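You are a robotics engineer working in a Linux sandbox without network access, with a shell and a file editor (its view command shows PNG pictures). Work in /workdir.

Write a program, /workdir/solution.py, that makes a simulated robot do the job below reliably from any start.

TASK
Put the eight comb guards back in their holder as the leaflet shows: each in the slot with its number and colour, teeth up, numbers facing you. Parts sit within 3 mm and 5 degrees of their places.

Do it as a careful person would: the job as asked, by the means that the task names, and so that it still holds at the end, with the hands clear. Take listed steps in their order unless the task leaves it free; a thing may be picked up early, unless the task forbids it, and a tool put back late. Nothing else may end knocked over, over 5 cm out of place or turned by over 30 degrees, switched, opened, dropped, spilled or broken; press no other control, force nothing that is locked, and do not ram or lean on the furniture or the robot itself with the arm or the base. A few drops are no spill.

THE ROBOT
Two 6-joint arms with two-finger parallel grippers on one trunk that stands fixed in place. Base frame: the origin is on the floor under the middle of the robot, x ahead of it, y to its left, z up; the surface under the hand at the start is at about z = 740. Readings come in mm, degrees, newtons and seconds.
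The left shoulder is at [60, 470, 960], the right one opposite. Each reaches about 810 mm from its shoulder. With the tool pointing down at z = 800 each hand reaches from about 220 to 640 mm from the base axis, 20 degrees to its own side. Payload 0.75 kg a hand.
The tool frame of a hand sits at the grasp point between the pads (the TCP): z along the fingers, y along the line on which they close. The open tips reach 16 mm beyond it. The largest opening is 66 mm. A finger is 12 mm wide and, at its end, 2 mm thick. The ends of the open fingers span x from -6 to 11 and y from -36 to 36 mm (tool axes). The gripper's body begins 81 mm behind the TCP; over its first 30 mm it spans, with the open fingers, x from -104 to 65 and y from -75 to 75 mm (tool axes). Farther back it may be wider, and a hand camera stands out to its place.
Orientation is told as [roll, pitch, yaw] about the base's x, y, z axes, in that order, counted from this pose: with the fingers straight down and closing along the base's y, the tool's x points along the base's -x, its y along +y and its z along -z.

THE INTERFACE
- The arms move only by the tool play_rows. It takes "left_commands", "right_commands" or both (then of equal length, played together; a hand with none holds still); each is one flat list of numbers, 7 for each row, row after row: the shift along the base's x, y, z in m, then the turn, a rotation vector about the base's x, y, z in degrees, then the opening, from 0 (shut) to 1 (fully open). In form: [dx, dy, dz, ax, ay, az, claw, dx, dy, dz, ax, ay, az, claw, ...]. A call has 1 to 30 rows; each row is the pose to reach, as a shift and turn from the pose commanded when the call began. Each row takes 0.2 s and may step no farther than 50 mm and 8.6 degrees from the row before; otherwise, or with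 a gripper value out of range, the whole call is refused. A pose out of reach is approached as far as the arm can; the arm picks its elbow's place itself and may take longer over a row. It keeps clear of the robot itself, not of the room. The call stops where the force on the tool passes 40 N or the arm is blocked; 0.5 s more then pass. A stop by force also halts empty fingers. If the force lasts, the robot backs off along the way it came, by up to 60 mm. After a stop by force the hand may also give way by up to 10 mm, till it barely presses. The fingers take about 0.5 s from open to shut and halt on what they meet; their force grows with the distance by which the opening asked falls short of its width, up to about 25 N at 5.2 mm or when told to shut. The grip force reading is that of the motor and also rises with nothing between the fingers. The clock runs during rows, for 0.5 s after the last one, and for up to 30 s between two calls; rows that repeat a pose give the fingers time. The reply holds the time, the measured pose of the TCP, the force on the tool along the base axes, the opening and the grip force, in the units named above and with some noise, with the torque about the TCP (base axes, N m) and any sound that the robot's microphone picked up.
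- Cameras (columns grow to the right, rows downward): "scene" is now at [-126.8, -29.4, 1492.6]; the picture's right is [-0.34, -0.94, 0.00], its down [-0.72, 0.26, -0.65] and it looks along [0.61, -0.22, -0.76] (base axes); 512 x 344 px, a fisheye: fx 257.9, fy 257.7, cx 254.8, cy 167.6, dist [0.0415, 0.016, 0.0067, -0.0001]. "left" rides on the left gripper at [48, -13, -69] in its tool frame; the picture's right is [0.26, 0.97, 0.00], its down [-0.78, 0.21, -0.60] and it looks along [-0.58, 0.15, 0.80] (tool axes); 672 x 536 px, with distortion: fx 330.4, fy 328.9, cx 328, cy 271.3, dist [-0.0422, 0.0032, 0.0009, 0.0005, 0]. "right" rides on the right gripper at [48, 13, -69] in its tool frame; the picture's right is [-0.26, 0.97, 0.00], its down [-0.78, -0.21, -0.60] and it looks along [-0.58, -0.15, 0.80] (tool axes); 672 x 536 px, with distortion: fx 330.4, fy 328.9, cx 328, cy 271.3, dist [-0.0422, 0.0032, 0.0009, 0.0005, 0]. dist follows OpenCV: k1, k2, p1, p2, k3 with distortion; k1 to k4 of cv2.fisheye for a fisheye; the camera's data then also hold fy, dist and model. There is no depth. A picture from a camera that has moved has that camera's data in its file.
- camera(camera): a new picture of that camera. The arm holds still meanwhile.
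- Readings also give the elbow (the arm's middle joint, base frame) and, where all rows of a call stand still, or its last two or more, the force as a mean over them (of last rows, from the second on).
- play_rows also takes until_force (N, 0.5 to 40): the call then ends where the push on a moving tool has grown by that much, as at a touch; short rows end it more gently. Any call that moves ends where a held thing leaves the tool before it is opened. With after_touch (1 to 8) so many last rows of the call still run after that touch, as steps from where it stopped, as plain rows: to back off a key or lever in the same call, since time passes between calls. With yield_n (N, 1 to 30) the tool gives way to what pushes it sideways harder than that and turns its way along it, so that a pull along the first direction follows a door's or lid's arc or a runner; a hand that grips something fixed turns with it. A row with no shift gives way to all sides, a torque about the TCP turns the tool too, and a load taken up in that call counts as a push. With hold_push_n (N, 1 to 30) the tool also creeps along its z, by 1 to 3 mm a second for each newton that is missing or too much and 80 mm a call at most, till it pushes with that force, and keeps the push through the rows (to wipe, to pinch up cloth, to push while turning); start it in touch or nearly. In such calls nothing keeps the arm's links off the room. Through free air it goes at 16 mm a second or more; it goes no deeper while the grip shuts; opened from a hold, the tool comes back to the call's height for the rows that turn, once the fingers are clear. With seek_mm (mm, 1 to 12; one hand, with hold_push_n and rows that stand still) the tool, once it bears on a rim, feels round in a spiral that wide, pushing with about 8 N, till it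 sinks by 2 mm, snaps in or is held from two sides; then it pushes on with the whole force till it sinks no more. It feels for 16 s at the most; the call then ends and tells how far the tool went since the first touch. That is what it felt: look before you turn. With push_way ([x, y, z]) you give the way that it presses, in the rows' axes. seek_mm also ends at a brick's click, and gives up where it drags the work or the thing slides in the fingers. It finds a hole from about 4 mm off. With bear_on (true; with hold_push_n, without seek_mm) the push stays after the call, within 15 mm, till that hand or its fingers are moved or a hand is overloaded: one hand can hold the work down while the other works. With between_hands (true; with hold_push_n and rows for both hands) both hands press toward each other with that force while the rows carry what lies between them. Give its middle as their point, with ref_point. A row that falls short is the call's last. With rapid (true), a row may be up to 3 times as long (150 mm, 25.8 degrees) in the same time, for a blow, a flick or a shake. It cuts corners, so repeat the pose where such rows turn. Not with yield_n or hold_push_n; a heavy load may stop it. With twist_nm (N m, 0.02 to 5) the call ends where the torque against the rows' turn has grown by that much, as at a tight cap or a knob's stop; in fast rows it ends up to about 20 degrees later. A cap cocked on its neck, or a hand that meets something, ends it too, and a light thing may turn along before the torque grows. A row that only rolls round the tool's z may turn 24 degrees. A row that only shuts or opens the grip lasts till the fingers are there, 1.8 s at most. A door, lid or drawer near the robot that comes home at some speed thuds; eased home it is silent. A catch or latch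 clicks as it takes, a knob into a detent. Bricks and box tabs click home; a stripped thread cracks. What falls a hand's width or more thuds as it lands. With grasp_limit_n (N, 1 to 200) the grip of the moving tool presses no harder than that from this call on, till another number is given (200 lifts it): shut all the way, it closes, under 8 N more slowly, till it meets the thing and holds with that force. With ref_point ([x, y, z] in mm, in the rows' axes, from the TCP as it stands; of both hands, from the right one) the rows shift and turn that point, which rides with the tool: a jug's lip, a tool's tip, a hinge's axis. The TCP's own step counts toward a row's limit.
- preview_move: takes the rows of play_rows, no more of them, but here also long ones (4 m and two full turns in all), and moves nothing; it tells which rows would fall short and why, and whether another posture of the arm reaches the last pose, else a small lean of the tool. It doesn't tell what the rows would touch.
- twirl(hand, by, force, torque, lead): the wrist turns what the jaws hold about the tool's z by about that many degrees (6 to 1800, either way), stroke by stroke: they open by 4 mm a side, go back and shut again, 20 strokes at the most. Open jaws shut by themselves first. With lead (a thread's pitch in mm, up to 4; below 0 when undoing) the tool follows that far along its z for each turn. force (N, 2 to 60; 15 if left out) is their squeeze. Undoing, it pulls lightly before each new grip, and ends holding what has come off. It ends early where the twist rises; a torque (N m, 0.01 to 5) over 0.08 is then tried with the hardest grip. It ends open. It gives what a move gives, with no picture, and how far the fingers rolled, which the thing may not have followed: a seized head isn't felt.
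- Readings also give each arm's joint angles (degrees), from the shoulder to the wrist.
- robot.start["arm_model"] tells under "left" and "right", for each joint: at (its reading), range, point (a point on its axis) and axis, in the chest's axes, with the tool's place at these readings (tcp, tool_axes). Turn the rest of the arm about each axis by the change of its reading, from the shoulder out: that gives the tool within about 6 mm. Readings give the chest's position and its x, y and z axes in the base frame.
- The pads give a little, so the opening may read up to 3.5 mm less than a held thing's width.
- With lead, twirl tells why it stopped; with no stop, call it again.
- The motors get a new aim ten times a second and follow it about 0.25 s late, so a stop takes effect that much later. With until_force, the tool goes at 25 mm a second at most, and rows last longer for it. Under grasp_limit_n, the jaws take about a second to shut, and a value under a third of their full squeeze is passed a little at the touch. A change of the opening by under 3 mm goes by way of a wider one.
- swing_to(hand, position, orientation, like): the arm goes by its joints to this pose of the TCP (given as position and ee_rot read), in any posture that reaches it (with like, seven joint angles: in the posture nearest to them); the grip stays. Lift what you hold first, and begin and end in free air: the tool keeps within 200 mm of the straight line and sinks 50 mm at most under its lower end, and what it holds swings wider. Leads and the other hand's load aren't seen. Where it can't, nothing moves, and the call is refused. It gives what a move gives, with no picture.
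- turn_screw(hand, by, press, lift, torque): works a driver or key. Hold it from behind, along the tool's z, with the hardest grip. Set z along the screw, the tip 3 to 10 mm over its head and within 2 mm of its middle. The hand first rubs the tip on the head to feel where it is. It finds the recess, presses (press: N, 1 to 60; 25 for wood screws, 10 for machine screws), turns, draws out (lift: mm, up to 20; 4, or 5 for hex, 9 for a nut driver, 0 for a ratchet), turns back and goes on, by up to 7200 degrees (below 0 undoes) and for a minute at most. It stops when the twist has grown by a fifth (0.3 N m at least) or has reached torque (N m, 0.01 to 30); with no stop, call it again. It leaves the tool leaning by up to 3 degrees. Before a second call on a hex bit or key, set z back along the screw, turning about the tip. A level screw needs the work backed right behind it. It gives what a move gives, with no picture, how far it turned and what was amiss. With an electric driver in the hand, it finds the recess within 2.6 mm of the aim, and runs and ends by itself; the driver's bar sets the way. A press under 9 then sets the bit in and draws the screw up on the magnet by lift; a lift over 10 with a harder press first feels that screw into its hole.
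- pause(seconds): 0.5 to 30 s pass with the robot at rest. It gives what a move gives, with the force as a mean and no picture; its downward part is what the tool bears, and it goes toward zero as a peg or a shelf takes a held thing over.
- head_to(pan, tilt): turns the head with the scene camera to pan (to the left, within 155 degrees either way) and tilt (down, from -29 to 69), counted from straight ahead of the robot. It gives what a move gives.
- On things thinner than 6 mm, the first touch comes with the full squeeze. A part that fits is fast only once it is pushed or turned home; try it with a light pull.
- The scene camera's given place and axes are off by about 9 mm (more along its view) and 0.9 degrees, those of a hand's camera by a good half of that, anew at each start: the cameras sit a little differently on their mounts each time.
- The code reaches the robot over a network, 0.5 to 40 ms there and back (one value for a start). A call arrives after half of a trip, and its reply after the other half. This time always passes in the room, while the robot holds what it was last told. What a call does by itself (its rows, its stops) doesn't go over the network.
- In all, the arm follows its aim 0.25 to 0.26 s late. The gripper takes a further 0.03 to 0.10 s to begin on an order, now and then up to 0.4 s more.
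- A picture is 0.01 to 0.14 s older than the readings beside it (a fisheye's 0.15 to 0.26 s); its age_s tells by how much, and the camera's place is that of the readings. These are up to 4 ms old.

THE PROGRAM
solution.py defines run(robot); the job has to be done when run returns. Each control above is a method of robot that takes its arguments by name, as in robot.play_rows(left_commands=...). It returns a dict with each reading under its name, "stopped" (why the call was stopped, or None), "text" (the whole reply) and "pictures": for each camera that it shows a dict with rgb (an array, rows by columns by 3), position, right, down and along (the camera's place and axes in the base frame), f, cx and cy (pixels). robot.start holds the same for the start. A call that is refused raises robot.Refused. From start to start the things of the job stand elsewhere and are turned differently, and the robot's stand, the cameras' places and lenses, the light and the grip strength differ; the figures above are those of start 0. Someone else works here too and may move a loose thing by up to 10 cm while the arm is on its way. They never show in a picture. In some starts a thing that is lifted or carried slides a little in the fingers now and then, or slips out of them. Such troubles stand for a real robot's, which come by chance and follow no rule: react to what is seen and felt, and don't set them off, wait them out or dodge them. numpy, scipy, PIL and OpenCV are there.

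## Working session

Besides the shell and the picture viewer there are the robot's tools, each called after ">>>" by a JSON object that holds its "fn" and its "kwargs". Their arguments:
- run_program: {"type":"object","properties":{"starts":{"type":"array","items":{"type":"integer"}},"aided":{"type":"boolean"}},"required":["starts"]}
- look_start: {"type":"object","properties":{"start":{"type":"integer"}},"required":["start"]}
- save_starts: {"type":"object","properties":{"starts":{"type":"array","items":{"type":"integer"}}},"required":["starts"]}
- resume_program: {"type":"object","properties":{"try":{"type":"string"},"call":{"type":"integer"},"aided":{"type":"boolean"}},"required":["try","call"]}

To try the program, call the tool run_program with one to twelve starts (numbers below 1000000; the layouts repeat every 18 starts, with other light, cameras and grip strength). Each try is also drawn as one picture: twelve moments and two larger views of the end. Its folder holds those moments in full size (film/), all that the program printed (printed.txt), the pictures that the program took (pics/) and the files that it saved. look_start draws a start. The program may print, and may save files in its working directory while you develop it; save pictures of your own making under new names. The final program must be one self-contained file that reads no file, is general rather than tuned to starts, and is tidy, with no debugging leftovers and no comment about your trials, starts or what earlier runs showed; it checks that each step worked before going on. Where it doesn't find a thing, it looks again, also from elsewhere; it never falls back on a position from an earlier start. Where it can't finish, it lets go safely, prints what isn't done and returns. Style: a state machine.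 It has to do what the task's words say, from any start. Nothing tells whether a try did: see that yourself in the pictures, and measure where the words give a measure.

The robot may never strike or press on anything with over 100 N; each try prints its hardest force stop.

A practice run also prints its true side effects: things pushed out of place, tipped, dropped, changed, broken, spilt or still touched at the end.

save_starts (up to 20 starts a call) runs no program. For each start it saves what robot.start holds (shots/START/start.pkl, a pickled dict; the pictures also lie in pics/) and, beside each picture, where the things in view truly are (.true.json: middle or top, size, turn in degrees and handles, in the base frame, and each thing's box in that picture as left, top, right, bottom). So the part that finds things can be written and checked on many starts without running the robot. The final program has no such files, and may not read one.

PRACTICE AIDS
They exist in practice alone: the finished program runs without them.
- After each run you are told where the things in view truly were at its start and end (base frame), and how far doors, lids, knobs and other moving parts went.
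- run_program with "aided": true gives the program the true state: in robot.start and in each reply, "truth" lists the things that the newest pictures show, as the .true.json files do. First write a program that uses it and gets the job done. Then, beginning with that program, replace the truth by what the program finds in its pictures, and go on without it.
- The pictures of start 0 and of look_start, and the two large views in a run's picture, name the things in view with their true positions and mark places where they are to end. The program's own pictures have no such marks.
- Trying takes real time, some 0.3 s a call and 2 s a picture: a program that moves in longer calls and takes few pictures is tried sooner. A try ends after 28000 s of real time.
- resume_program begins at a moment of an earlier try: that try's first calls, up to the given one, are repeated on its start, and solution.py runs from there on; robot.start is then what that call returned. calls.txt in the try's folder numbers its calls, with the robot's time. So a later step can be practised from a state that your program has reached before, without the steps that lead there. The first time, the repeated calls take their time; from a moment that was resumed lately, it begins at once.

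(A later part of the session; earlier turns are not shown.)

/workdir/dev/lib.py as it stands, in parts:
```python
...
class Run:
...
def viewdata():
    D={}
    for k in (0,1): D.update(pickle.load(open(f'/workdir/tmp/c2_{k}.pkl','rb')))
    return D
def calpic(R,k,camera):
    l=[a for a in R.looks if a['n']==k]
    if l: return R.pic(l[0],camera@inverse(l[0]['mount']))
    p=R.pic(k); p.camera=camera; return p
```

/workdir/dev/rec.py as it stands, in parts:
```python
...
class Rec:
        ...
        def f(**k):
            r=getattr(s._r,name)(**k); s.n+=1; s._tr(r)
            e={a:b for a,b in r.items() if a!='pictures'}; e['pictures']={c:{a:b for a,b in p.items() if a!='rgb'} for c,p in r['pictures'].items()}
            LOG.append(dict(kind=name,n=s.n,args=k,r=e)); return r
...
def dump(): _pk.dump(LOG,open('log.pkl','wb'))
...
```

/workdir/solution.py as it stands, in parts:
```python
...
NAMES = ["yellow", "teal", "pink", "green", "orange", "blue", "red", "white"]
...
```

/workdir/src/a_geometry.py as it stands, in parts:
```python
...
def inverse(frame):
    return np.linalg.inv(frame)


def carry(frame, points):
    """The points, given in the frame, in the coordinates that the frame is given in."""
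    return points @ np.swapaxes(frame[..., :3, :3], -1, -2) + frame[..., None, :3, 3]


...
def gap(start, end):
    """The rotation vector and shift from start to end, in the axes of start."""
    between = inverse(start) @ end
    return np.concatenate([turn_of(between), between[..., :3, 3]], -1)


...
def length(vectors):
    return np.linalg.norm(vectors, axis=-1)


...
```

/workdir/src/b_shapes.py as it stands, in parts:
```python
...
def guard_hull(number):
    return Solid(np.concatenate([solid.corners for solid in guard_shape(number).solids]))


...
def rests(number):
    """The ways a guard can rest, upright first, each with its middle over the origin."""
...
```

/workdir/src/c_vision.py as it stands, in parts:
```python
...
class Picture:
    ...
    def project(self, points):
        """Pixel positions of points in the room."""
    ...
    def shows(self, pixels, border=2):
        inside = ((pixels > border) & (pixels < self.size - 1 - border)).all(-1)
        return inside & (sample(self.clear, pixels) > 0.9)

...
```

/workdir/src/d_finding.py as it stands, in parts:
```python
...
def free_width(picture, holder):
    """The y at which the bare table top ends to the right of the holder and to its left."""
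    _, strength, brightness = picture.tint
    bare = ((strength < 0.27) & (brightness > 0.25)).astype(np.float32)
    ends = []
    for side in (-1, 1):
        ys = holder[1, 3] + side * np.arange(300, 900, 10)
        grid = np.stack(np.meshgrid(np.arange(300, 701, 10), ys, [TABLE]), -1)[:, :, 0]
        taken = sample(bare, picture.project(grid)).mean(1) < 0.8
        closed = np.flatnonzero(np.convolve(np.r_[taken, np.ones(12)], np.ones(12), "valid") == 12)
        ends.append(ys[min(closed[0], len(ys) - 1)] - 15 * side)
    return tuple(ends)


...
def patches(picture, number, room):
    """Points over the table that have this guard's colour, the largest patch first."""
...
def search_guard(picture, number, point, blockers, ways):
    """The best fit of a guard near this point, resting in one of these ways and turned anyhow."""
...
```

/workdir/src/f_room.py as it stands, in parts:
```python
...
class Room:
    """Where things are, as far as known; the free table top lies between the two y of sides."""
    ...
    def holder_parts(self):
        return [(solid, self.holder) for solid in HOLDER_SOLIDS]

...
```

```bash
cd /workdir; export OMP_NUM_THREADS=1 OPENBLAS_NUM_THREADS=1; sed -i 's/len(ys) - 1)\] - 15 \* side/len(ys) - 1)] - 40 * side/' src/d_finding.py
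cat > tmp/s2.py <<'E'
import sys; sys.path.insert(0,'dev')
from lib import *
D=viewdata(); out=[]
for d in list(D)[int(sys.argv[1])::2]:
    v=D[d]; R=Run(d); room=Room(v['H'],v['L'],(v['H'][1,3]-620,v['H'][1,3]+640))
    for w in v['V']:
        if w['cam']=='scene' or w['dist']>330: continue
        p=calpic(R,w['k'],w['camera']); p.wood=v['wood'][w['cam']]; n=w['n']
        cs=p.project(carry(w['pose'],guard_hull(n).corners))
        if p.shows(cs).mean()<.8: continue
        t=time.time(); P=patches(p,n,room); dd=[length((q-w['pose'][:3,3])[:2]) for q in P]
        r=dict(d=d,k=w['k'],n=n,dist=w['dist'],share0=w['share'],dd=dd,eye=carry(inverse(w['pose']),w['camera'][None,:3,3])[0],fits=[],pose0=w['pose'],G=v['G'][n])
        if P and min(dd)<60:
            F=search_guard(p,n,P[int(np.argmin(dd))],room.holder_parts(),rests(n)[:1])
            r['fits']=[(f.share,f.seen,f.pose) for f in F]
        r['t']=time.time()-t; out.append(r)
pickle.dump(out,open(f'tmp/s2_{sys.argv[1]}.pkl','wb'))
E
cat > tmp/s2r.py <<'E'
import sys; sys.path.insert(0,'dev')
from lib import *
O=sum([pickle.load(open(f'tmp/s2_{k}.pkl','rb')) for k in (0,1)],[]); good=[]; print(len(O),np.mean([r['t'] for r in O]))
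for r in O:
    if not r['fits']: print('nopatch',r['d'],r['k'],NAMES[r['n']],int(r['dist']),np.round(r['dd'])); continue
    sh,seen,M=r['fits'][0]; e=gap(r['G'],M); ok=length(e[:3])<5 and length(e[3:5])<4.5
    alt=[f[0] for f in r['fits'] if length(gap(M,f[2])[:3])>20]
    if ok: good.append((sh,sh-max(alt,default=0),r['n'],*e,r['dist']))
    else: print('BAD',r['d'],r['k'],NAMES[r['n']],int(r['dist']),'%.2f %.2f'%(sh,r['share0']),int(seen),e.round(1),r['eye'].round(),np.round(alt[:1],2))
g=np.array(good); print(len(g),np.percentile(g[:,0],[1,5,25,50,75]),g[:,3:].std(0))
for n in range(8): print(n,np.percentile(g[g[:,2]==n,0],[0,10,50]),np.percentile(g[g[:,2]==n,1],[0,10,50]))
E
python3 tmp/s2.py 0 & python3 tmp/s2.py 1; wait; python3 tmp/s2r.py
```

```text
629 0.5803053803587945
BAD 013_start16 18 blue 321 0.49 0.53 645 [-0.2 -0.1  0.9  4.1 -3.5  0.4] [286.  59. 159.] [0.27]
BAD 013_start16 66 white 327 0.46 0.63 775 [  0.    0.4  -4.5  -0.2 -19.3  -1.5] [108. 267. 188.] [0.3]
BAD 013_start16 68 pink 239 0.54 0.62 574 [   0.2   -0.1 -178.9    3.1    2.    -5.1] [ -7.  20. 271.] [0.53]
BAD 012_start7 12 teal 242 0.73 0.75 504 [ 0.   0.2  0.9 -3.4 -7.1 -1.7] [128.  86. 222.] [0.46]
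BAD 012_start7 12 white 225 0.61 0.63 709 [ 0.2  0.   0.1 -6.4  5.1 -0.8] [ -28. -121.  222.] [0.43]
BAD 012_start7 15 blue 289 0.52 0.43 428 [ 0.  -0.1 -0.3  3.4  9.6  1.4] [-73. 236. 175.] [0.29]
BAD 012_start7 17 blue 264 0.62 0.62 469 [-0.   0.   0.1  3.4  8.6  1.1] [-184.   60.  209.] [0.34]
BAD 012_start7 20 teal 275 0.71 0.71 502 [-0.1  0.2  0.8 -3.2 -7.8 -1.2] [  76. -165.  234.] [0.56]
BAD 012_start7 20 green 213 0.78 0.80 600 [ 0.3  0.3  0.7 -5.8 -2.1 -0.9] [ 69.  16. 234.] [0.37]
BAD 012_start7 20 red 303 0.55 0.39 702 [-0.1 -0.3  0.8  5.5  5.3 -3.2] [122. 191. 225.] [0.31]
BAD 012_start7 20 white 328 0.55 0.74 826 [   0.1    0.2 -179.9   11.4    5.9    1.5] [-256.    4.  231.] [0.3]
BAD 012_start7 24 teal 237 0.77 0.77 497 [-0.1  0.2  0.7 -3.3 -7.5 -1.6] [ 149. -112.  176.] [0.54]
BAD 012_start7 24 white 282 0.48 0.73 711 [-0.   0.   3.1 -6.6  6.2  0.9] [-224.  -80.  176.] [0.42]
BAD 012_start7 28 teal 322 0.58 0.59 462 [ 0.   0.2  0.6 -3.5 -9.2 -0.1] [ -44. -225.  251.] [0.41]
BAD 012_start7 28 green 243 0.63 0.66 539 [ 0.1  0.3  0.7 -6.4 -2.   0.2] [-36.  95. 251.] [0.29]
BAD 012_start7 30 blue 301 0.64 0.64 460 [-0.  -0.   0.7  3.9  7.5  1.4] [-197.  -67.  252.] [0.39]
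BAD 012_start7 32 teal 159 0.73 0.59 500 [-0.1  0.3  1.1 -3.4 -7.5 -2.3] [ 82.  62. 155.] [0.37]
BAD 012_start7 34 green 222 0.73 0.76 621 [ 0.3  0.3  0.6 -6.  -2.3 -1. ] [ 89.  22. 236.] [0.42]
BAD 012_start7 34 orange 282 0.68 0.71 582 [-0.1 -0.2  0.7  2.1  6.8  0.9] [-177.  -84.  236.] [0.43]
BAD 012_start7 36 orange 181 0.65 0.63 445 [ 0.1 -0.1  0.9  2.   7.6  0.2] [ -3.   0. 211.] [0.38]
BAD 012_start7 38 blue 208 0.72 0.65 508 [ 0.1 -0.1  0.4  4.4  8.   0.7] [-110.   10.  208.] [0.48]
BAD 012_start7 40 teal 305 0.66 0.55 454 [-0.   0.  -0.5 -2.1 -6.9 -1.7] [260.  -6. 192.] [0.62]
BAD 012_start7 40 red 203 0.66 0.67 662 [ 0.2  0.   0.5  3.6  4.9 -3.8] [-94.  70. 200.] [0.25]
BAD 012_start7 40 white 313 0.52 0.62 682 [ 0.1  0.1  1.1 -5.8  5.7 -0.2] [-151. -214.  200.] [0.36]
BAD 012_start7 49 teal 248 0.72 0.72 510 [-0.1  0.1  0.9 -3.3 -7.3 -1.5] [ 94.  94. 245.] [0.38]
BAD 012_start7 49 pink 269 0.72 0.59 573 [-0.3  0.   0.2  2.8 -9.7 -1. ] [153.  54. 245.] [0.5]
BAD 012_start7 49 red 226 0.76 0.76 435 [ 0.2 -0.1  0.8  4.9  4.5 -3.2] [ 44. -63. 246.] [0.31]
BAD 012_start7 49 white 230 0.70 0.67 663 [ 0.1 -0.   0.5 -6.1  5.7 -1.2] [ -8. -90. 245.] [0.32]
BAD 012_start7 51 teal 218 0.76 0.78 515 [-0.2  0.2  1.  -3.6 -7.1 -1.7] [ 81.  67. 226.] [0.37]
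BAD 012_start7 56 blue 277 0.64 0.63 418 [-0.  -0.   1.3  3.6  8.   1.1] [-165. -122.  223.] [0.29]
BAD 012_start7 58 pink 263 0.56 0.45 603 [-0.3 -0.   0.2  2.2 -9.5 -1.3] [ 92.  30. 276.] [0.4]
BAD 012_start7 61 teal 319 0.47 0.56 449 [ 0.1  0.1  1.6 -5.3 -3.   3.3] [-82. 223. 248.] [0.31]
BAD 012_start7 61 pink 224 0.60 0.61 551 [-0.2  0.1  1.1  1.3 -9.5 -1.8] [-61.  10. 248.] [0.51]
BAD 012_start7 61 white 273 0.60 0.59 832 [ 0.2  0.   0.8 -5.5  6.1 -2.5] [166.  42. 248.] [0.3]
BAD 012_start7 63 pink 286 0.58 0.61 473 [ -0.2  -0.1  -0.1   0.7 -11.8  -0.3] [ -95. -149.  252.] [0.34]
BAD 012_start7 65 yellow 240 0.47 0.32 507 [-0.1 -0.1  1.3 -8.  -6.1 -3.7] [-88. -35. 251.] [0.31]
BAD 012_start7 68 pink 195 0.61 0.66 471 [-0.3  0.2  0.5  1.4 -7.4 -2.5] [-114.  135.  128.] [0.35]
BAD 012_start7 68 white 281 0.55 0.64 835 [ 0.  -0.  -2.6 -7.1  5.9 -3.6] [267. -48. 124.] [0.41]
BAD 012_start7 72 teal 218 0.72 0.72 421 [-0.  -0.   0.3 -1.2 -7.2 -1.9] [179.  99. 121.] [0.34]
BAD 012_start7 72 pink 257 0.70 0.71 444 [-0.1 -0.1 -0.1  5.5 -8.2 -1.9] [207. 127. 117.] [0.57]
BAD 012_start7 72 white 194 0.31 0.51 453 [ 0.  -0.  -7.9 -4.5 44.8 -1. ] [ -31. -170.  120.] [0.23]
BAD 013_start15 64 white 324 0.54 0.74 815 [ -0.   -0.1 174.   17.6  -0.4  -0.8] [-268.   34.  212.] [0.3]
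BAD 012_start6 12 pink 185 0.70 0.72 521 [-0.1 -0.3 -0.1  3.5 -5.4 -3.3] [-19.  19. 217.] [0.55]
BAD 012_start6 12 green 220 0.59 0.46 482 [-0.1  0.3 -0.6 -7.2  1.6 -2.5] [-14. 124. 214.] [0.36]
BAD 012_start6 12 red 227 0.76 0.79 655 [-0.  -0.2 -0.1  2.4 -5.4 -1.9] [-103.   90.  218.] [0.39]
BAD 012_start6 19 green 191 0.77 0.82 354 [-0.2  0.2 -0.9 -6.6  0.2 -2.3] [ 14. -67. 212.] [0.34]
BAD 012_start6 22 blue 329 0.65 0.66 650 [-0.2  0.  -0.6 -6.4  2.2  0.9] [270.  -3. 226.] [0.56]
BAD 012_start6 27 orange 254 0.66 0.70 597 [-0.4  0.1 -0.6 -8.5 -3.2 -0.6] [-92.   4. 264.] [0.33]
BAD 012_start6 29 blue 326 0.76 0.79 629 [-0.2  0.1 -0.5 -7.   2.   0.9] [205. 105. 265.] [0.34]
BAD 012_start6 31 teal 223 0.81 0.82 479 [ 0.3 -0.  -0.1  3.   8.6  0.9] [187. -18. 148.] [0.66]
BAD 012_start6 33 green 187 0.57 0.63 603 [ 0.2  0.3 -0.8 -6.3  3.6 -2. ] [ 23. 141. 150.] [0.3]
BAD 012_start6 35 teal 262 0.74 0.77 502 [ 0.2  0.  -0.5  3.3  8.   0.5] [  62. -162.  231.] [0.46]
BAD 012_start6 35 orange 204 0.72 0.73 487 [-0.2  0.2 -0.7 -7.4 -2.5 -0.9] [ 34.  38. 231.] [0.31]
BAD 012_start6 44 pink 217 0.53 0.61 545 [-0.1 -0.3 -0.4  3.7 -5.1 -2.1] [ 19. -19. 247.] [0.47]
BAD 012_start6 49 yellow 224 0.48 0.46 358 [0.  0.  0.2 6.3 3.8 2.3] [   8. -112.  224.] [0.24]
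BAD 012_start6 49 blue 281 0.56 0.60 370 [ 0.   0.2  0.1 -6.7  4.1  4.4] [ 41. 196. 220.] [0.24]
BAD 012_start6 51 yellow 240 0.62 0.64 321 [ 0.2  0.1 -0.2  4.8  2.3  1.5] [-103. -129.  208.] [0.29]
BAD 012_start6 56 yellow 254 0.56 0.61 486 [0.1 0.1 0.  6.1 2.7 0.3] [  -3. -139.  243.] [0.44]
BAD 012_start6 56 red 253 0.75 0.75 448 [ 0.  -0.2  0.5  2.6 -6.4 -2.3] [   3. -133.  244.] [0.28]
BAD 012_start6 58 blue 234 0.57 0.61 621 [-0.3  0.2  0.2 -8.6  2.7  1.3] [-30.  87. 243.] [0.42]
BAD 012_start6 60 yellow 228 0.56 0.60 477 [ 0.3 -0.1  0.9  7.7  1.2 -0.5] [153. -66. 181.] [0.33]
BAD 012_start6 60 blue 317 0.43 0.51 581 [ 0.   0.1  0.2 -8.7  8.6  3.2] [-94. 256. 183.] [0.39]
BAD 012_start6 62 pink 230 0.62 0.70 441 [-0.  -0.4  0.5  3.6 -5.4 -2.9] [  -2. -166.  189.] [0.51]
BAD 012_start6 64 yellow 165 0.46 0.50 418 [ 0.4  0.   0.6  6.8  3.6 -1.3] [-66. -30. 182.] [0.23]
BAD 012_start6 64 blue 179 0.73 0.81 429 [-0.3  0.5 -0.4 -7.6  2.6  1.1] [ 46.  84. 181.] [0.17]
BAD 012_start6 66 red 201 0.72 0.74 724 [-0.  -0.3  0.2  3.5 -4.4 -1.7] [-71.   6. 221.] [0.38]
BAD 012_start6 68 white 149 0.27 0.75 713 [-0.1  0.1 -0.2 10.8  6.  -1.6] [-109.  -41.  131.] [0.24]
BAD 013_start14 14 orange 319 0.46 0.32 589 [-0.1  0.2  1.2  6.3 -5.5  1.1] [105. 219. 244.] [0.27]
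BAD 013_start14 16 orange 205 0.59 0.61 691 [-0.   0.3  1.3  5.9 -5.1  1.4] [ 67.  39. 217.] [0.23]
BAD 013_start14 18 blue 296 0.86 0.61 373 [-0.1  0.2 -0.6  1.5 -5.5 -1.8] [   2. -212.  229.] [0.28]
BAD 013_start14 28 red 301 0.57 0.58 631 [ 0.2 -0.2  0.5 -4.2  2.  -3.3] [-52. 240. 204.] [0.28]
BAD 013_start14 30 teal 159 0.53 0.40 517 [ 0.1 -0.4  1.  -3.7  8.7  0.5] [-10. -14. 188.] [0.37]
BAD 013_start14 33 green 187 0.62 0.48 600 [ 0.3  0.1  1.  -3.1 -5.4 -3.6] [  55. -132.  153.] [0.41]
BAD 013_start14 36 orange 257 0.74 0.75 657 [-0.3  0.3  1.1  7.7 -5.6  0.5] [142. -91. 215.] [0.3]
BAD 013_start14 50 blue 213 0.61 0.62 644 [-0.2  0.3  0.4  1.3 -4.4 -2.2] [-22.  53. 239.] [0.42]
BAD 013_start14 66 white 226 0.69 0.70 736 [ 0.3  0.2  0.2 -6.8  2.4 -2.5] [-44.  70. 241.] [0.4]
BAD 013_start14 68 yellow 156 0.62 0.62 515 [-0.1  0.1  1.3  3.4 -6.2 -2.3] [ 19. -27. 184.] [0.25]
BAD 013_start14 70 pink 206 0.54 0.55 527 [ 0.1 -0.   0.5 -7.8  4.9  0. ] [-107.  -43.  198.] [0.32]
BAD 013_start14 72 yellow 232 0.61 0.62 415 [-0.1 -0.   0.9  5.4 -6.2 -1.5] [163.  61. 183.] [0.41]
BAD 013_start14 72 white 184 0.66 0.67 689 [ 0.2  0.2  0.3 -7.3  0.2 -2.6] [-47. -89. 185.] [0.28]
BAD 012_start5 36 orange 302 0.60 0.60 471 [ 0.  -0.  -0.3 -2.1 -6.1 -1.4] [-178.  -83.  258.] [0.4]
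BAD 012_start5 52 blue 297 0.76 0.77 536 [-0.1 -0.1 -0.3 -1.  -4.6  1.5] [-146. -166.  224.] [0.35]
BAD 012_start5 68 white 292 0.47 0.59 408 [-0.  -0.  -9.4  6.3  1.4 -0.8] [ -28. -235.  204.] [0.41]
BAD 012_start5 70 pink 236 0.66 0.68 522 [ 0.2  0.  -0.   3.4 -3.6 -2.5] [-33. -62. 257.] [0.42]
BAD 013_start13 67 white 263 0.49 0.77 825 [  -0.     0.3 -175.    16.7    1.1   -3.4] [-206.  -36.  193.] [0.38]
BAD 012_start2 50 pink 302 0.52 0.57 552 [-0.2 -0.1  0.6  3.8 -2.7  2.2] [ 61. 211. 238.] [0.39]
BAD 012_start2 65 white 253 0.67 0.67 644 [-0.1  0.1 -0.7 -4.6 -1.5 -3.1] [ -11. -128.  251.] [0.46]
BAD 013_start12 13 pink 202 0.82 0.84 550 [ 0.1  0.3 -0.4 -4.7  6.3 -2.2] [108.  18. 204.] [0.62]
BAD 013_start12 13 red 199 0.78 0.26 678 [-0.4 -0.1 -0.4 -0.  -7.6 -3. ] [-98. -29. 199.] [0.34]
BAD 013_start12 13 white 181 0.61 0.70 610 [-0.4  0.1 -0.3 -6.5 -0.7 -2.9] [ 59.  21. 206.] [0.24]
BAD 013_start12 16 teal 309 0.72 0.76 441 [-0.1  0.2  0.  -7.   4.1  1.2] [ 187. -190.  194.] [0.56]
BAD 013_start12 20 red 193 0.62 0.66 794 [-0.4 -0.2 -0.2  0.6 -7.1 -2.8] [ 83.  34. 205.] [0.23]
BAD 013_start12 23 teal 293 0.69 0.73 456 [-0.1  0.1  0.1 -6.2  3.9  1.5] [220.  19. 226.] [0.68]
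BAD 013_start12 26 pink 290 0.61 0.65 498 [ 0.   0.3 -0.9 -5.4  3.9 -1.2] [ -50. -204.  234.] [0.44]
BAD 013_start12 26 green 207 0.65 0.69 496 [ 0.1 -0.2  0.5  6.6 -4.3 -0.9] [ 24.  27. 235.] [0.36]
BAD 013_start12 28 green 281 0.75 0.77 620 [-0.  -0.3  0.2  7.4 -4.1 -1.1] [144.  69. 260.] [0.47]
BAD 013_start12 33 teal 159 0.75 0.79 478 [-0.2  0.3  0.2 -7.3  3.5  0.9] [110.  46. 139.] [0.55]
BAD 013_start12 35 pink 237 0.64 0.67 608 [ 0.2  0.3 -0.6 -4.2  6.2 -1.7] [ 28.  30. 266.] [0.47]
BAD 013_start12 35 green 324 0.76 0.61 360 [ 0.  -0.1  1.1  6.  -5.2 -2.3] [   8. -224.  262.] [0.43]
BAD 013_start12 35 red 255 0.74 0.63 682 [-0.3 -0.4 -0.4  0.2 -7.1 -3. ] [-45. -92. 266.] [0.39]
BAD 013_start12 38 pink 270 0.50 0.51 541 [ 0.   0.2 -0.8 -4.   4.2 -2.2] [  48. -237.  159.] [0.48]
BAD 013_start12 38 green 150 0.81 0.84 569 [ 0.1 -0.4 -0.   6.  -4.4 -2.7] [-83.  34. 158.] [0.35]
BAD 013_start12 38 red 211 0.73 0.75 746 [-0.4 -0.2 -0.3  0.3 -6.5 -3.5] [119. 127. 159.] [0.27]
BAD 013_start12 41 orange 149 0.67 0.72 541 [ 0.3  0.6 -0.9 -2.3  6.8 -2.9] [ 37. -27. 177.] [0.21]
BAD 013_start12 43 teal 318 0.69 0.70 459 [ 0.   0.  -0.8 -5.8  4.6  1.9] [246. -31. 234.] [0.64]
BAD 013_start12 43 pink 241 0.66 0.71 458 [ 0.1  0.4 -0.9 -4.2  5.3 -1.3] [ -58. -121.  234.] [0.36]
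BAD 013_start12 43 green 219 0.71 0.60 635 [ 0.1 -0.5  0.1  6.  -5.4 -1.9] [ 53. -59. 235.] [0.34]
BAD 013_start12 43 red 237 0.79 0.80 804 [-0.5 -0.2 -0.4 -0.2 -6.8 -2.5] [118. -34. 236.] [0.3]
BAD 013_start12 43 white 289 0.49 0.84 481 [-0.3 -0.1 -1.7 -6.5  4.1 -1.7] [  82. -192.  236.] [0.23]
BAD 013_start12 52 pink 238 0.79 0.80 590 [ 0.   0.2 -0.6 -4.3  6.1 -1.7] [ 82.  46. 251.] [0.62]
BAD 013_start12 52 red 249 0.77 0.78 681 [-0.3 -0.3 -0.3 -0.1 -7.3 -2.1] [-97. -63. 251.] [0.34]
BAD 013_start12 52 white 220 0.75 0.75 542 [-0.   0.1 -0.3 -6.2 -0.  -2.2] [ 24.  18. 251.] [0.41]
BAD 013_start12 55 teal 325 0.40 0.44 509 [  0.   -0.   -6.8 -10.4  -1.6  -2.5] [ 36. 280. 184.] [0.37]
BAD 013_start12 58 pink 208 0.82 0.84 585 [ 0.1  0.4 -0.6 -4.7  5.9 -1.4] [ 58.  32. 229.] [0.58]
BAD 013_start12 58 green 307 0.58 0.55 532 [ 0.  -0.2  0.2  6.4 -6.1 -0.8] [ -18. -234.  220.] [0.46]
BAD 013_start12 61 blue 232 0.75 0.80 657 [-0.1  0.2  0.  -4.2  5.   0.2] [136.  75. 203.] [0.36]
BAD 013_start12 63 teal 297 0.75 0.76 463 [-0.   0.1  0.3 -6.5  3.9  1.8] [144. 184. 211.] [0.56]
BAD 013_start12 69 yellow 202 0.65 0.67 476 [-0.2 -0.   0.2 -2.9  6.  -2.7] [-92. -29. 211.] [0.44]
BAD 013_start12 71 blue 191 0.82 0.82 704 [-0.   0.1  0.1 -3.5  5.8 -0.9] [149.  38. 147.] [0.29]
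BAD 013_start12 73 pink 270 0.69 0.77 544 [ 0.   0.1 -0.7 -3.6  4.6 -2.7] [173. 124. 199.] [0.51]
BAD 013_start12 73 red 280 0.72 0.74 706 [-0.3 -0.2  0.1 -0.4 -5.7 -2.7] [-214.  -59.  202.] [0.41]
BAD 013_start12 73 white 214 0.79 0.82 419 [-0.2  0.1  0.  -4.8  0.3 -2.5] [ 12. 134. 200.] [0.4]
BAD 010_start8 12 yellow 219 0.79 0.61 389 [ 0.4 -0.1  0.3  1.  10.4 -1.8] [-154.   71.  170.] [0.42]
BAD 010_start8 12 orange 249 0.81 0.82 452 [ 0.  -0.   0.4  7.3  6.   0.7] [-213.   -8.  170.] [0.51]
BAD 010_start8 14 orange 320 0.81 0.81 430 [ 0.  -0.   0.9  7.1  5.5  0.5] [-291.  -56.  168.] [0.47]
BAD 010_start8 16 yellow 264 0.75 0.53 410 [ 0.4 -0.2  0.7  0.5 11.  -1.3] [-194.  126.  159.] [0.49]
BAD 010_start8 16 orange 238 0.79 0.67 432 [ 0.  -0.   0.1  7.4  6.1  1. ] [-194.   58.  165.] [0.42]
BAD 010_start8 18 yellow 282 0.73 0.57 439 [ 0.4 -0.1  0.9  0.  11.1 -0.8] [-212.   96.  191.] [0.42]
BAD 010_start8 18 orange 286 0.80 0.80 485 [ 0.1 -0.   0.   7.4  6.2  1.1] [-234.   48.  196.] [0.57]
BAD 010_start8 20 yellow 318 0.74 0.55 402 [ 0.3 -0.2  0.7 -0.5 11.8 -1.3] [-223.  183.  163.] [0.45]
BAD 010_start8 20 orange 247 0.90 0.73 410 [ 0.1 -0.1  0.1  7.4  6.6  1. ] [-174.  122.  165.] [0.39]
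BAD 010_start8 25 teal 303 0.76 0.77 556 [ 0.3 -0.  -0.6 -6.4  5.2  0.4] [221. -35. 241.] [0.64]
BAD 010_start8 25 pink 213 0.67 0.63 567 [ 0.1 -0.5 -0.4  8.3  6.1 -1.4] [ -8.  36. 241.] [0.55]
BAD 010_start8 27 teal 305 0.67 0.73 553 [ 0.3  0.1 -0.5 -7.   5.2  0.1] [191. -36. 270.] [0.63]
BAD 010_start8 27 pink 245 0.76 0.72 420 [ 0.  -0.3 -0.8  8.2  6.4 -2. ] [  2.  67. 266.] [0.58]
BAD 010_start8 27 orange 291 0.80 0.81 503 [-0.  -0.  -0.   7.3  6.   1.2] [-171.    7.  269.] [0.69]
BAD 010_start8 30 yellow 307 0.74 0.58 413 [ 0.3 -0.2  1.  -0.3 11.3 -1.3] [-239.  140.  167.] [0.5]
BAD 010_start8 30 orange 269 0.90 0.73 404 [ 0.1 -0.1  0.   7.1  6.5  1.1] [-211.  106.  168.] [0.41]
BAD 010_start8 33 orange 329 0.76 0.76 399 [-0.  -0.   1.   7.   5.2  0.9] [-291.  -81.  173.] [0.52]
BAD 010_start8 36 teal 290 0.63 0.66 494 [ 0.1  0.3 -0.6 -8.4  2.5  1.1] [-38. -96. 300.] [0.43]
BAD 010_start8 36 green 271 0.71 0.55 580 [ 0.2  0.2  0.1 -8.7  3.7 -0.9] [-17.  11. 300.] [0.65]
BAD 010_start8 38 yellow 312 0.85 0.87 394 [ 0.2  0.   0.1  1.4  9.2 -1.6] [-275.    5.  182.] [0.71]
BAD 010_start8 38 pink 240 0.78 0.79 493 [ 0.2 -0.1 -0.1  7.4  5.4 -1.2] [-168.   86.  184.] [0.46]
BAD 010_start8 40 teal 266 0.76 0.77 495 [ 0.1  0.1 -0.4 -7.7  3.7 -1.4] [ 121. -169.  205.] [0.56]
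BAD 010_start8 40 green 224 0.79 0.63 612 [ 0.3  0.2 -0.2 -8.1  3.8 -2. ] [142. -66. 197.] [0.42]
BAD 010_start8 43 pink 279 0.56 0.40 443 [ 0.  -0.2  0.4  9.7 10.1 -0.2] [ 64. 211. 206.] [0.46]
BAD 010_start8 43 orange 258 0.82 0.63 476 [ 0.2 -0.2  0.   8.1  7.4  0.5] [-110.  155.  207.] [0.32]
BAD 010_start8 46 red 196 0.84 0.85 530 [ 0.4  0.3  0.4 -7.1  4.  -3.8] [ 70.  43. 215.] [0.23]
BAD 010_start8 49 teal 229 0.80 0.82 508 [ 0.2  0.2 -0.3 -8.3  3.5 -1.1] [  61. -111.  226.] [0.5]
BAD 010_start8 52 pink 251 0.60 0.54 555 [-0.   0.  -0.3  8.   6.9 -0.8] [ 22. 198. 178.] [0.5]
BAD 010_start8 54 green 281 0.67 0.73 487 [ 0.1  0.1 -0.1 -8.5  2.4 -0.3] [ -9. -86. 299.] [0.37]
< truncated lines 153-235 >
...[  65. -114.  215.] [0.41]
BAD 010_start3 54 red 244 0.88 0.91 314 [ 0.2  0.1  0.1 -6.6  1.5 -0.5] [   8. -165.  214.] [0.33]
BAD 010_start3 56 orange 190 0.71 0.75 665 [ 0.3  0.3  0.6 -6.4 -0.1 -0.9] [ 63. -66. 200.] [0.33]
BAD 010_start3 58 pink 267 0.63 0.62 554 [-0.1  0.3 -0.1 -3.7 -7.8 -1.7] [  18. -183.  219.] [0.46]
BAD 010_start3 58 red 217 0.69 0.71 730 [ 0.5  0.1  0.2 -6.7  3.6 -1.4] [-99. -32. 220.] [0.33]
BAD 010_start3 67 green 249 0.69 0.72 555 [ 0.5  0.2  0.2 -3.5  5.2 -1.6] [184. 114. 157.] [0.21]
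BAD 010_start3 69 green 250 0.63 0.63 605 [ 0.3  0.1  0.4 -4.3  4.5 -0.6] [104.   6. 261.] [0.39]
BAD 010_start3 73 yellow 328 0.80 0.51 436 [-0.1  0.1  0.9 -5.7 -8.2  0.3] [ 229. -185.  163.] [0.6]
BAD 010_start3 73 red 182 0.70 0.49 609 [ 0.3  0.3  0.4 -7.1  3.6 -1.2] [ -44. -117.  161.] [0.22]
BAD 010_start3 77 yellow 324 0.78 0.51 434 [-0.1  0.1  0.3 -6.6 -7.7 -0.5] [ 215. -189.  173.] [0.58]
BAD 010_start3 77 red 185 0.70 0.32 590 [ 0.3  0.4  0.3 -7.4  3.6 -1.6] [ -53. -105.  172.] [0.26]
BAD 010_start3 79 yellow 311 0.66 0.67 473 [-0.1  0.2  0.2 -7.9 -7.  -1.1] [ 105. -135.  290.] [0.5]
BAD 010_start3 79 green 276 0.59 0.62 628 [ 0.3  0.2  0.6 -4.5  4.7 -1.4] [ 57.  81. 289.] [0.3]
BAD 010_start3 82 green 313 0.63 0.66 593 [ 0.3  0.3  0.  -3.2  5.8 -1.3] [210. 155. 205.] [0.28]
BAD 010_start3 84 green 312 0.68 0.71 595 [ 0.5  0.2  0.  -3.3  5.6 -1.9] [235. 111. 206.] [0.37]
BAD 010_start3 87 yellow 328 0.67 0.50 486 [-0.1 -0.   1.8 -4.9 -7.5  0.2] [295. -78. 162.] [0.47]
BAD 010_start3 90 yellow 264 0.61 0.62 473 [ 0.   0.1  0.7 -6.8 -5.7 -0.6] [ 86. 113. 257.] [0.3]
BAD 010_start3 90 blue 319 0.65 0.66 699 [ 0.1  0.1  0.6 -7.6 -4.9  1.1] [219.  71. 257.] [0.3]
BAD 010_start3 90 red 312 0.71 0.72 754 [ 0.4  0.4  0.4 -5.2  4.2 -1.6] [180. 121. 258.] [0.27]
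BAD 010_start3 93 pink 229 0.73 0.75 485 [-0.1 -0.1 -0.  -1.3 -6.9 -2.9] [189.  79. 143.] [0.47]
BAD 010_start3 93 red 288 0.31 0.32 734 [-0.2  0.2  0.8 -4.4 -2.1  0.5] [ 129. -233.  142.] [0.28]
BAD 010_start3 96 green 257 0.66 0.67 606 [ 0.3  0.1  0.6 -5.3  4.2 -0.7] [ 73.   2. 279.] [0.47]
BAD 010_start3 98 yellow 271 0.60 0.48 465 [-0.1  0.1  0.5 -7.4 -5.9 -1.9] [-55.  93. 277.] [0.3]
BAD 010_start3 98 blue 274 0.66 0.72 486 [ 0.1  0.3  0.7 -8.2 -4.1  1.3] [ 76.  99. 277.] [0.29]
BAD 010_start3 101 pink 325 0.60 0.62 426 [-0.1 -0.   0.4 -3.7 -8.6  0.2] [   4. -111.  335.] [0.46]
BAD 010_start3 101 red 306 0.61 0.63 739 [ 0.1  0.3  0.9 -7.   3.1 -1.8] [-25. -20. 336.] [0.52]
BAD 010_start3 103 white 216 0.63 0.64 789 [ 0.1 -0.1  0.3 -3.2  7.8 -3. ] [-124.  -13.  208.] [0.43]
BAD 010_start3 105 yellow 299 0.58 0.59 521 [-0.   0.1  0.6 -6.4 -5.8 -0. ] [103.  35. 311.] [0.43]
BAD 010_start3 107 pink 237 0.59 0.62 525 [-0.2  0.2  0.4 -3.6 -6.9 -2.3] [-101.   51.  241.] [0.36]
BAD 010_start3 107 red 261 0.65 0.67 778 [ 0.3  0.2  0.3 -6.6  2.8 -1.3] [150.  54. 243.] [0.3]
BAD 010_start3 109 teal 325 0.54 0.51 509 [-0.   0.4  0.9 -5.2 -0.1 -2.1] [ 11. 258. 225.] [0.35]
BAD 010_start3 109 green 252 0.65 0.67 622 [ 0.3  0.1  0.2 -5.4  4.5 -1.4] [144. -56. 234.] [0.47]
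BAD 010_start3 111 blue 230 0.67 0.69 700 [ 0.1  0.4  0.7 -8.4 -4.2  0.4] [133.  59. 215.] [0.28]
BAD 010_start3 113 pink 192 0.70 0.53 589 [-0.2  0.3  0.4 -3.7 -7.6 -2.6] [ 84. -46. 203.] [0.43]
BAD 010_start3 113 red 205 0.76 0.78 415 [ 0.1  0.1  0.3 -6.7  2.3 -1.2] [  36. -113.  202.] [0.24]
BAD 010_start3 116 white 230 0.77 0.81 511 [ 0.5  0.3  0.4 -2.6  8.3 -2.8] [ 90.  92. 222.] [0.23]
BAD 013_start10 16 green 198 0.75 0.79 538 [ 0.1 -0.4  0.3  2.4  7.1  0.4] [-89.  59. 195.] [0.34]
BAD 013_start10 23 green 308 0.85 0.86 515 [-0.1 -0.2  0.5  2.1  6.3  0.4] [-196. -148.  223.] [0.39]
BAD 013_start10 26 green 280 0.76 0.79 506 [ 0.1 -0.1  0.5  2.2  6.8  0.8] [-187.   -1.  240.] [0.61]
BAD 013_start10 26 red 297 0.82 0.79 730 [ 0.4 -0.   0.1 -7.3  3.8 -2.3] [-213.  -19.  231.] [0.49]
BAD 013_start10 29 green 329 0.79 0.80 454 [-0.  -0.1  0.9  2.1  6.3  0.8] [-229. -121.  238.] [0.45]
BAD 013_start10 35 teal 204 0.85 0.86 493 [ 0.3  0.2  1.2 -6.9 -2.3  0.1] [104.  11. 210.] [0.68]
BAD 013_start10 37 teal 172 0.71 0.73 485 [ 0.2  0.2  0.8 -7.  -2.4  0.1] [ 48.  -8. 197.] [0.48]
BAD 013_start10 37 green 193 0.77 0.79 537 [ 0.1 -0.5  0.3  2.3  7.2 -0.1] [-46.  82. 197.] [0.34]
BAD 013_start10 39 orange 171 0.85 0.86 656 [ 0.6  0.1  0.7 -3.7  5.  -3.9] [ 74.  -6. 190.] [0.35]
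BAD 013_start10 49 red 191 0.83 0.82 525 [ 0.2  0.2 -0.  -6.7  3.4 -1.8] [ 56. -35. 214.] [0.28]
BAD 013_start10 49 white 298 0.39 0.83 372 [ 0.   0.1  0.  -9.5 22.1  0.3] [  39. -234.  213.] [0.24]
BAD 013_start10 59 green 288 0.84 0.88 470 [-0.  -0.4  0.5  2.3  6.2  1.2] [-144. -198.  191.] [0.35]
BAD 013_start10 61 white 292 0.46 0.46 711 [ 0.   0.1 -1.7 -8.9 10.5 -1.4] [ -14. -234.  201.] [0.38]
BAD 013_start10 66 yellow 214 0.73 0.76 476 [-0.  -0.1  0.8  8.1  5.1 -4.2] [-43.  -6. 245.] [0.31]
BAD 013_start10 66 pink 248 0.57 0.61 561 [-0.1 -0.3  0.6 10.6  2.5 -2.1] [ 50. 116. 244.] [0.44]
BAD 013_start10 68 pink 234 0.57 0.60 517 [ 0.  -0.2  0.4  8.8  2.3 -3.7] [-48.  72. 252.] [0.37]
BAD 013_start10 68 blue 272 0.67 0.69 595 [ 0.2  0.1  1.2 -5.6  6.2 -1.1] [ -43. -160.  252.] [0.34]
BAD 013_start10 70 pink 215 0.86 0.54 572 [-0.2 -0.4  0.4  9.9  2.1 -3.1] [100.  56. 208.] [0.58]
BAD 013_start10 70 blue 188 0.64 0.67 665 [ 0.3 -0.1  1.1 -5.   8.  -2.1] [-38. -18. 215.] [0.39]
BAD 013_start10 72 red 215 0.68 0.71 758 [ 0.3  0.5  0.5 -7.2  2.6 -2.3] [ 86. -84. 216.] [0.27]
BAD 013_start10 74 yellow 239 0.69 0.59 396 [ 0.1 -0.4  0.9  8.   6.  -2.2] [-82. 144. 200.] [0.42]
BAD 013_start10 74 blue 318 0.80 0.61 605 [ 0.3  0.   1.1 -6.2  8.7 -2.3] [-244.  -97.  207.] [0.42]
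BAD 013_start10 74 white 214 0.76 0.80 438 [ 0.1  0.2 -0.  -8.7  1.2 -1.6] [  49. -121.  206.] [0.23]
BAD 010_start1 20 teal 219 0.59 0.61 477 [-0.   0.2 -1.  -7.2  2.7 -1.4] [ 23. 170. 166.] [0.42]
BAD 010_start1 20 blue 286 0.79 0.81 583 [-0.2 -0.2 -0.3  2.9 -8.2 -1.1] [-159. -192.  164.] [0.39]
BAD 010_start1 23 yellow 267 0.67 0.69 502 [-0.1 -0.1 -1.2  1.8 -4.6 -1. ] [135.  72. 252.] [0.5]
BAD 010_start1 28 teal 240 0.72 0.74 496 [-0.2  0.3 -0.9 -7.8  1.  -1.2] [-45. -12. 266.] [0.54]
BAD 010_start1 28 blue 268 0.79 0.83 378 [-0.1 -0.3 -0.   5.1 -6.8 -1.8] [  22. -123.  266.] [0.31]
BAD 010_start1 31 teal 224 0.62 0.67 515 [-0.1  0.3 -1.3 -7.7  1.1 -0.7] [-27. -14. 254.] [0.51]
BAD 010_start1 31 red 285 0.62 0.60 659 [ 0.3 -0.  -0.7  6.9  4.7 -2.4] [131. 115. 254.] [0.22]
BAD 010_start1 36 yellow 231 0.55 0.59 469 [ 0.  -0.3 -1.2  0.  -6.  -2.6] [-55.  81. 243.] [0.3]
BAD 010_start1 36 teal 268 0.81 0.53 503 [-0.   0.3 -1.1 -8.1  2.5 -1.6] [ 67. 155. 235.] [0.51]
BAD 010_start1 38 teal 290 0.64 0.64 516 [-0.2 -0.  -0.9 -6.7  2.5 -1.2] [257.  41. 171.] [0.55]
BAD 010_start1 38 blue 262 0.77 0.64 499 [-0.1 -0.  -0.5  3.4 -7.4 -1.6] [-219.   60.  171.] [0.37]
BAD 010_start1 40 green 228 0.71 0.72 596 [ -0.1  -0.1  -0.6   1.3 -10.2   0.2] [-179.   38.  170.] [0.44]
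BAD 010_start1 40 orange 312 0.71 0.74 548 [ 0.  -0.1 -1.1  9.9 -4.5  1.8] [-173. -222.  168.] [0.44]
BAD 010_start1 42 green 234 0.75 0.77 616 [ -0.2  -0.2  -0.6   2.1 -10.1   0.3] [-148.   27.  213.] [0.48]
BAD 010_start1 42 orange 307 0.73 0.75 555 [ 0.1 -0.1 -1.1 10.2 -3.5  2.2] [-150. -197.  212.] [0.43]
BAD 010_start1 45 teal 286 0.77 0.79 522 [-0.1  0.3 -1.2 -6.8  2.1 -1.7] [ 75. -87. 296.] [0.41]
BAD 010_start1 45 blue 264 0.76 0.77 512 [ 0.  -0.2 -0.5  3.6 -6.5 -1.3] [  1.  17. 295.] [0.56]
BAD 010_start1 47 red 279 0.75 0.78 675 [ 0.3 -0.1 -0.8  6.7  2.2 -3.1] [-133.  -75.  271.] [0.31]
BAD 010_start1 50 yellow 200 0.72 0.76 463 [-0.3 -0.3 -1.5  0.6 -5.9 -1.2] [118.  65. 182.] [0.42]
BAD 010_start1 50 white 286 0.45 0.67 774 [ 0.   0.2 -0.6 -3.1 23.9 -0.8] [  87. -233.  184.] [0.28]
BAD 010_start1 53 teal 228 0.61 0.62 542 [-0.   0.2 -0.5 -8.1  2.  -2.6] [ 49.  45. 251.] [0.4]
BAD 010_start1 53 blue 252 0.69 0.56 602 [-0.2 -0.4 -0.2  4.5 -7.4 -2.1] [-81. -96. 251.] [0.29]
BAD 010_start1 55 green 252 0.77 0.77 632 [ -0.2  -0.1   0.2   0.8 -10.3   0.6] [-185.  -24.  198.] [0.53]
BAD 010_start1 55 orange 325 0.63 0.65 548 [ 0.  -0.1 -1.4 10.  -5.3  2.2] [-115. -251.  199.] [0.42]
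BAD 010_start1 57 green 229 0.77 0.78 546 [-0.2  0.  -0.   1.  -9.8  1. ] [-171.    7.  183.] [0.56]
BAD 010_start1 57 orange 306 0.73 0.75 548 [ 0.1 -0.1 -1.2  9.6 -4.2  2.5] [-139. -225.  184.] [0.44]
BAD 010_start1 59 teal 308 0.72 0.72 502 [-0.2 -0.1 -0.9 -5.6  2.6 -1.3] [255.  81. 192.] [0.55]
BAD 010_start1 59 blue 293 0.71 0.72 700 [-0.1 -0.1 -0.9  3.5 -7.  -2. ] [-242.   35.  199.] [0.44]
BAD 010_start1 61 red 277 0.78 0.82 409 [ 0.2 -0.  -0.3  6.9  1.6 -3.4] [  22. -178.  245.] [0.33]
BAD 010_start1 76 teal 248 0.74 0.81 315 [-0.1  0.1 -0.8 -8.8  2.8 -1.5] [-152.  106.  190.] [0.41]
BAD 010_start1 76 blue 329 0.65 0.66 416 [-0.1 -0.1  0.7  4.3 -7.6 -1. ] [   1. -284.  187.] [0.27]
BAD 010_start1 78 teal 303 0.67 0.70 440 [-0.4  0.2 -1.  -8.7  2.1 -2.1] [-243.  115.  156.] [0.48]
BAD 010_start1 81 yellow 268 0.74 0.77 463 [-0.  -0.2 -1.3  1.8 -6.2 -1.6] [135. -88. 245.] [0.53]
BAD 010_start1 81 teal 276 0.69 0.71 504 [-0.3  0.1 -1.2 -8.3  1.6 -1.3] [-160.   43.  246.] [0.54]
BAD 010_start1 84 teal 200 0.60 0.66 338 [-0.1  0.3 -1.  -8.3  2.4 -0.9] [-64. 101. 189.] [0.28]
BAD 010_start1 88 teal 239 0.63 0.66 457 [-0.2  0.3 -0.9 -7.9  1.6 -1.1] [-56.  75. 250.] [0.34]
BAD 010_start1 88 blue 294 0.62 0.63 612 [-0.  -0.2 -0.1  4.8 -7.  -1.4] [ -36. -189.  250.] [0.34]
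BAD 010_start1 88 red 306 0.74 0.75 776 [ 0.5  0.1 -0.6  7.   4.  -3. ] [202.  55. 251.] [0.32]
BAD 010_start1 90 teal 246 0.71 0.75 444 [-0.5  0.2 -0.9 -8.1  2.  -2.3] [-192.   86.  146.] [0.46]
BAD 010_start1 92 teal 315 0.60 0.64 458 [-0.1  0.2 -0.9 -7.3  3.  -0.4] [-56. 197. 268.] [0.43]
BAD 010_start1 92 white 286 0.71 0.76 738 [-0.2  0.3 -0.3 -2.1  5.2 -1.7] [156. -43. 271.] [0.31]
BAD 010_start1 94 teal 204 0.65 0.67 652 [-0.1  0.2 -0.9 -6.7  1.6 -0.8] [ -9.  95. 211.] [0.47]
BAD 010_start1 94 blue 261 0.73 0.76 588 [-0.1 -0.4 -0.2  4.5 -5.9 -1.3] [ -81. -167.  212.] [0.33]
BAD 010_start1 94 red 253 0.69 0.70 770 [ 0.5  0.  -0.8  5.9  3.8 -2.6] [173.  14. 212.] [0.35]
BAD 010_start1 96 pink 203 0.66 0.68 568 [ 0.   0.1 -0.4  4.4  6.2 -0.7] [ 76. -60. 210.] [0.41]
BAD 010_start1 98 white 267 0.71 0.78 462 [ 0.1  0.3 -0.2 -1.9  7.8 -0. ] [ 69. 130. 250.] [0.24]
BAD 010_start1 100 yellow 270 0.61 0.67 403 [-0.2 -0.  -2.2 -2.9 -8.7 -1.7] [-183. -149.  156.] [0.38]
BAD 010_start1 102 teal 259 0.59 0.64 456 [-0.1  0.3 -1.1 -7.8  2.3 -0.7] [-45. 171. 218.] [0.42]
BAD 010_start1 102 red 310 0.66 0.68 758 [ 0.6 -0.  -1.2  6.7  4.  -3.2] [241. -32. 219.] [0.4]
BAD 010_start1 105 pink 251 0.52 0.53 526 [ 0.1  0.  -1.4  4.2  6.2 -0.8] [-17. -66. 274.] [0.36]
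BAD 010_start1 107 white 231 0.53 0.75 779 [-0.  -0.  -1.5 -2.9  7.4 -1.3] [ 135. -137.  169.] [0.38]
BAD 013_start17 13 teal 218 0.73 0.76 475 [ 0.1 -0.1  0.6 -0.   7.2 -1.7] [-109.  -48.  216.] [0.49]
BAD 013_start17 13 orange 244 0.76 0.78 658 [ 0.   0.3  0.  -4.4 -4.1 -1.5] [144.  82. 216.] [0.3]
BAD 013_start17 13 blue 189 0.76 0.79 498 [ 0.2  0.2 -0.  -6.1  0.5 -2.6] [ 41. -32. 216.] [0.25]
BAD 013_start17 13 white 270 0.70 0.71 739 [-0.   0.2  0.2 -5.8 -4.2 -0.7] [176. -93. 217.] [0.32]
BAD 013_start17 16 green 187 0.59 0.63 532 [ 0.5 -0.1 -0.2 -2.3  6.   1. ] [-113.  -49.  170.] [0.27]
BAD 013_start17 18 green 287 0.55 0.60 532 [ 0.1 -0.3 -0.  -1.8  4.9  1.6] [ -12. -224.  213.] [0.4]
BAD 013_start17 21 green 306 0.70 0.74 489 [ 0.2 -0.1 -0.1 -1.3  5.8  1. ] [-130. -199.  227.] [0.39]
BAD 013_start17 21 orange 272 0.55 0.58 649 [-0.1  0.3 -0.1 -4.4 -4.6 -1.2] [  82. -170.  226.] [0.36]
BAD 013_start17 21 blue 314 0.78 0.81 595 [ 0.3  0.3  0.2 -7.1  0.2 -2.5] [-189. -153.  226.] [0.35]
BAD 013_start17 27 teal 302 0.64 0.70 467 [ 0.3 -0.1  1.1 -0.5  7.7 -1.8] [-248.   91.  178.] [0.5]
BAD 013_start17 27 orange 238 0.69 0.71 649 [-0.1  0.2  0.3 -4.2 -4.4 -1.4] [ 154. -110.  177.] [0.3]
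BAD 013_start17 27 blue 243 0.73 0.74 522 [ 0.2  0.2  0.1 -6.9 -0.7 -2.3] [ -95. -168.  177.] [0.27]
BAD 013_start17 31 green 244 0.68 0.72 512 [ 0.4 -0.  -0.2 -2.1  6.1  1. ] [-96. -76. 242.] [0.28]
BAD 013_start17 31 orange 314 0.59 0.60 579 [ 0.   0.2  0.1 -5.  -5.6 -1.5] [ -35. -226.  242.] [0.34]
BAD 013_start17 33 green 182 0.59 0.63 533 [ 0.2  0.  -0.4 -1.9  5.9  1.1] [-31. -80. 192.] [0.33]
BAD 013_start17 35 green 277 0.79 0.81 339 [ 0.1  0.   0.5 -1.8  4.8  1.5] [  13. -178.  245.] [0.37]
BAD 013_start17 35 orange 230 0.62 0.63 596 [-0.1  0.2 -0.2 -4.  -4.2 -1.5] [-32. -76. 245.] [0.36]
BAD 013_start17 37 red 165 0.58 0.60 741 [ 0.2 -0.2  0.5 -0.8  6.   1.4] [-18.  28. 189.] [0.29]
BAD 013_start17 47 orange 253 0.73 0.74 666 [-0.1  0.2  0.  -4.2 -4.2 -1.5] [ 97.  85. 253.] [0.35]
BAD 013_start17 47 blue 220 0.75 0.77 463 [ 0.1  0.1  0.4 -5.7  0.4 -2.2] [  7.   5. 253.] [0.52]
BAD 013_start17 47 white 268 0.54 0.59 800 [ 0.   0.4  0.4 -6.7 -4.  -1.7] [132. -79. 254.] [0.22]
BAD 013_start17 49 teal 274 0.69 0.56 534 [ 0.4 -0.3  0.6  0.4  7.4 -0.9] [-70.  29. 296.] [0.46]
BAD 013_start17 49 orange 275 0.74 0.76 538 [-0.1  0.3  0.3 -4.4 -3.8 -1.3] [ 64.  53. 295.] [0.37]
BAD 013_start17 49 blue 266 0.71 0.73 668 [ 0.2  0.4  0.4 -6.   1.  -2.1] [-35.   9. 295.] [0.52]
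BAD 013_start17 52 white 213 0.72 0.82 422 [ 0.1  0.2  0.6 -5.3 -3.1 -1.5] [ 23. 107. 217.] [0.39]
BAD 013_start17 58 white 262 0.58 0.61 591 [-0.   0.1  0.2 -6.1 -3.6 -1.5] [ 96. -40. 275.] [0.3]
BAD 013_start17 60 teal 323 0.60 0.79 450 [ 0.1  0.   1.   1.2  7.3 -2.8] [216. 155. 210.] [0.44]
BAD 013_start17 60 white 259 0.72 0.72 717 [-0.2  0.1  0.2 -5.3 -3.5 -2.5] [-172.   68.  210.] [0.41]
BAD 013_start17 62 yellow 228 0.61 0.60 467 [-0.1 -0.1  0.3  3.3 -3.6 -0.9] [ 15.  -8. 258.] [0.41]
BAD 013_start17 64 yellow 293 0.39 0.40 469 [-0.   0.  -0.   5.6 -2.3  0.3] [ 39. 236. 201.] [0.29]
BAD 013_start17 64 teal 176 0.52 0.55 516 [ 0.2 -0.1  0.5 -0.3  6.4 -2.3] [-18. -58. 200.] [0.22]
BAD 013_start17 64 orange 239 0.67 0.70 649 [-0.1  0.4  0.  -3.3 -3.9 -1.6] [ 83. 152. 201.] [0.36]
BAD 013_start17 64 white 214 0.71 0.74 809 [-0.1  0.2  0.3 -5.2 -4.2 -1.8] [135. -11. 201.] [0.33]
BAD 013_start17 66 pink 171 0.59 0.61 524 [ 0.2 -0.4  0.2  3.8  4.2 -3.1] [-34.   3. 201.] [0.5]
BAD 013_start17 68 teal 205 0.62 0.69 510 [ 0.2 -0.3  0.8 -0.5  6.  -1.8] [ 36. -99. 212.] [0.38]
BAD 013_start17 68 blue 229 0.63 0.67 688 [ 0.2  0.6  0.2 -5.8 -0.5 -3.4] [ 94. 113. 213.] [0.16]
BAD 013_start17 70 yellow 220 0.58 0.58 608 [-0.1 -0.1  0.4  4.6 -2.7  0.2] [-11. 136. 206.] [0.3]
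BAD 013_start17 70 white 190 0.72 0.79 441 [ 0.1  0.2  0.6 -4.8 -3.  -1.8] [ 46.  63. 208.] [0.25]
248 [0.48 0.57 0.66 0.73 0.78] [ 0.23  0.23  0.54  1.89  1.67  1.46 46.15]
0 [0.5  0.59 0.69] [0.15 0.19 0.31]
1 [0.49 0.62 0.7 ] [0.03 0.15 0.25]
2 [0.62 0.66 0.76] [0.12 0.17 0.23]
3 [0.51 0.62 0.72] [0.2  0.21 0.32]
4 [0.5  0.63 0.76] [0.12 0.27 0.38]
5 [0.37 0.62 0.72] [0.05 0.2  0.32]
6 [0.62 0.65 0.75] [0.25 0.27 0.4 ]
7 [0.47 0.52 0.69] [0.09 0.13 0.24]
```

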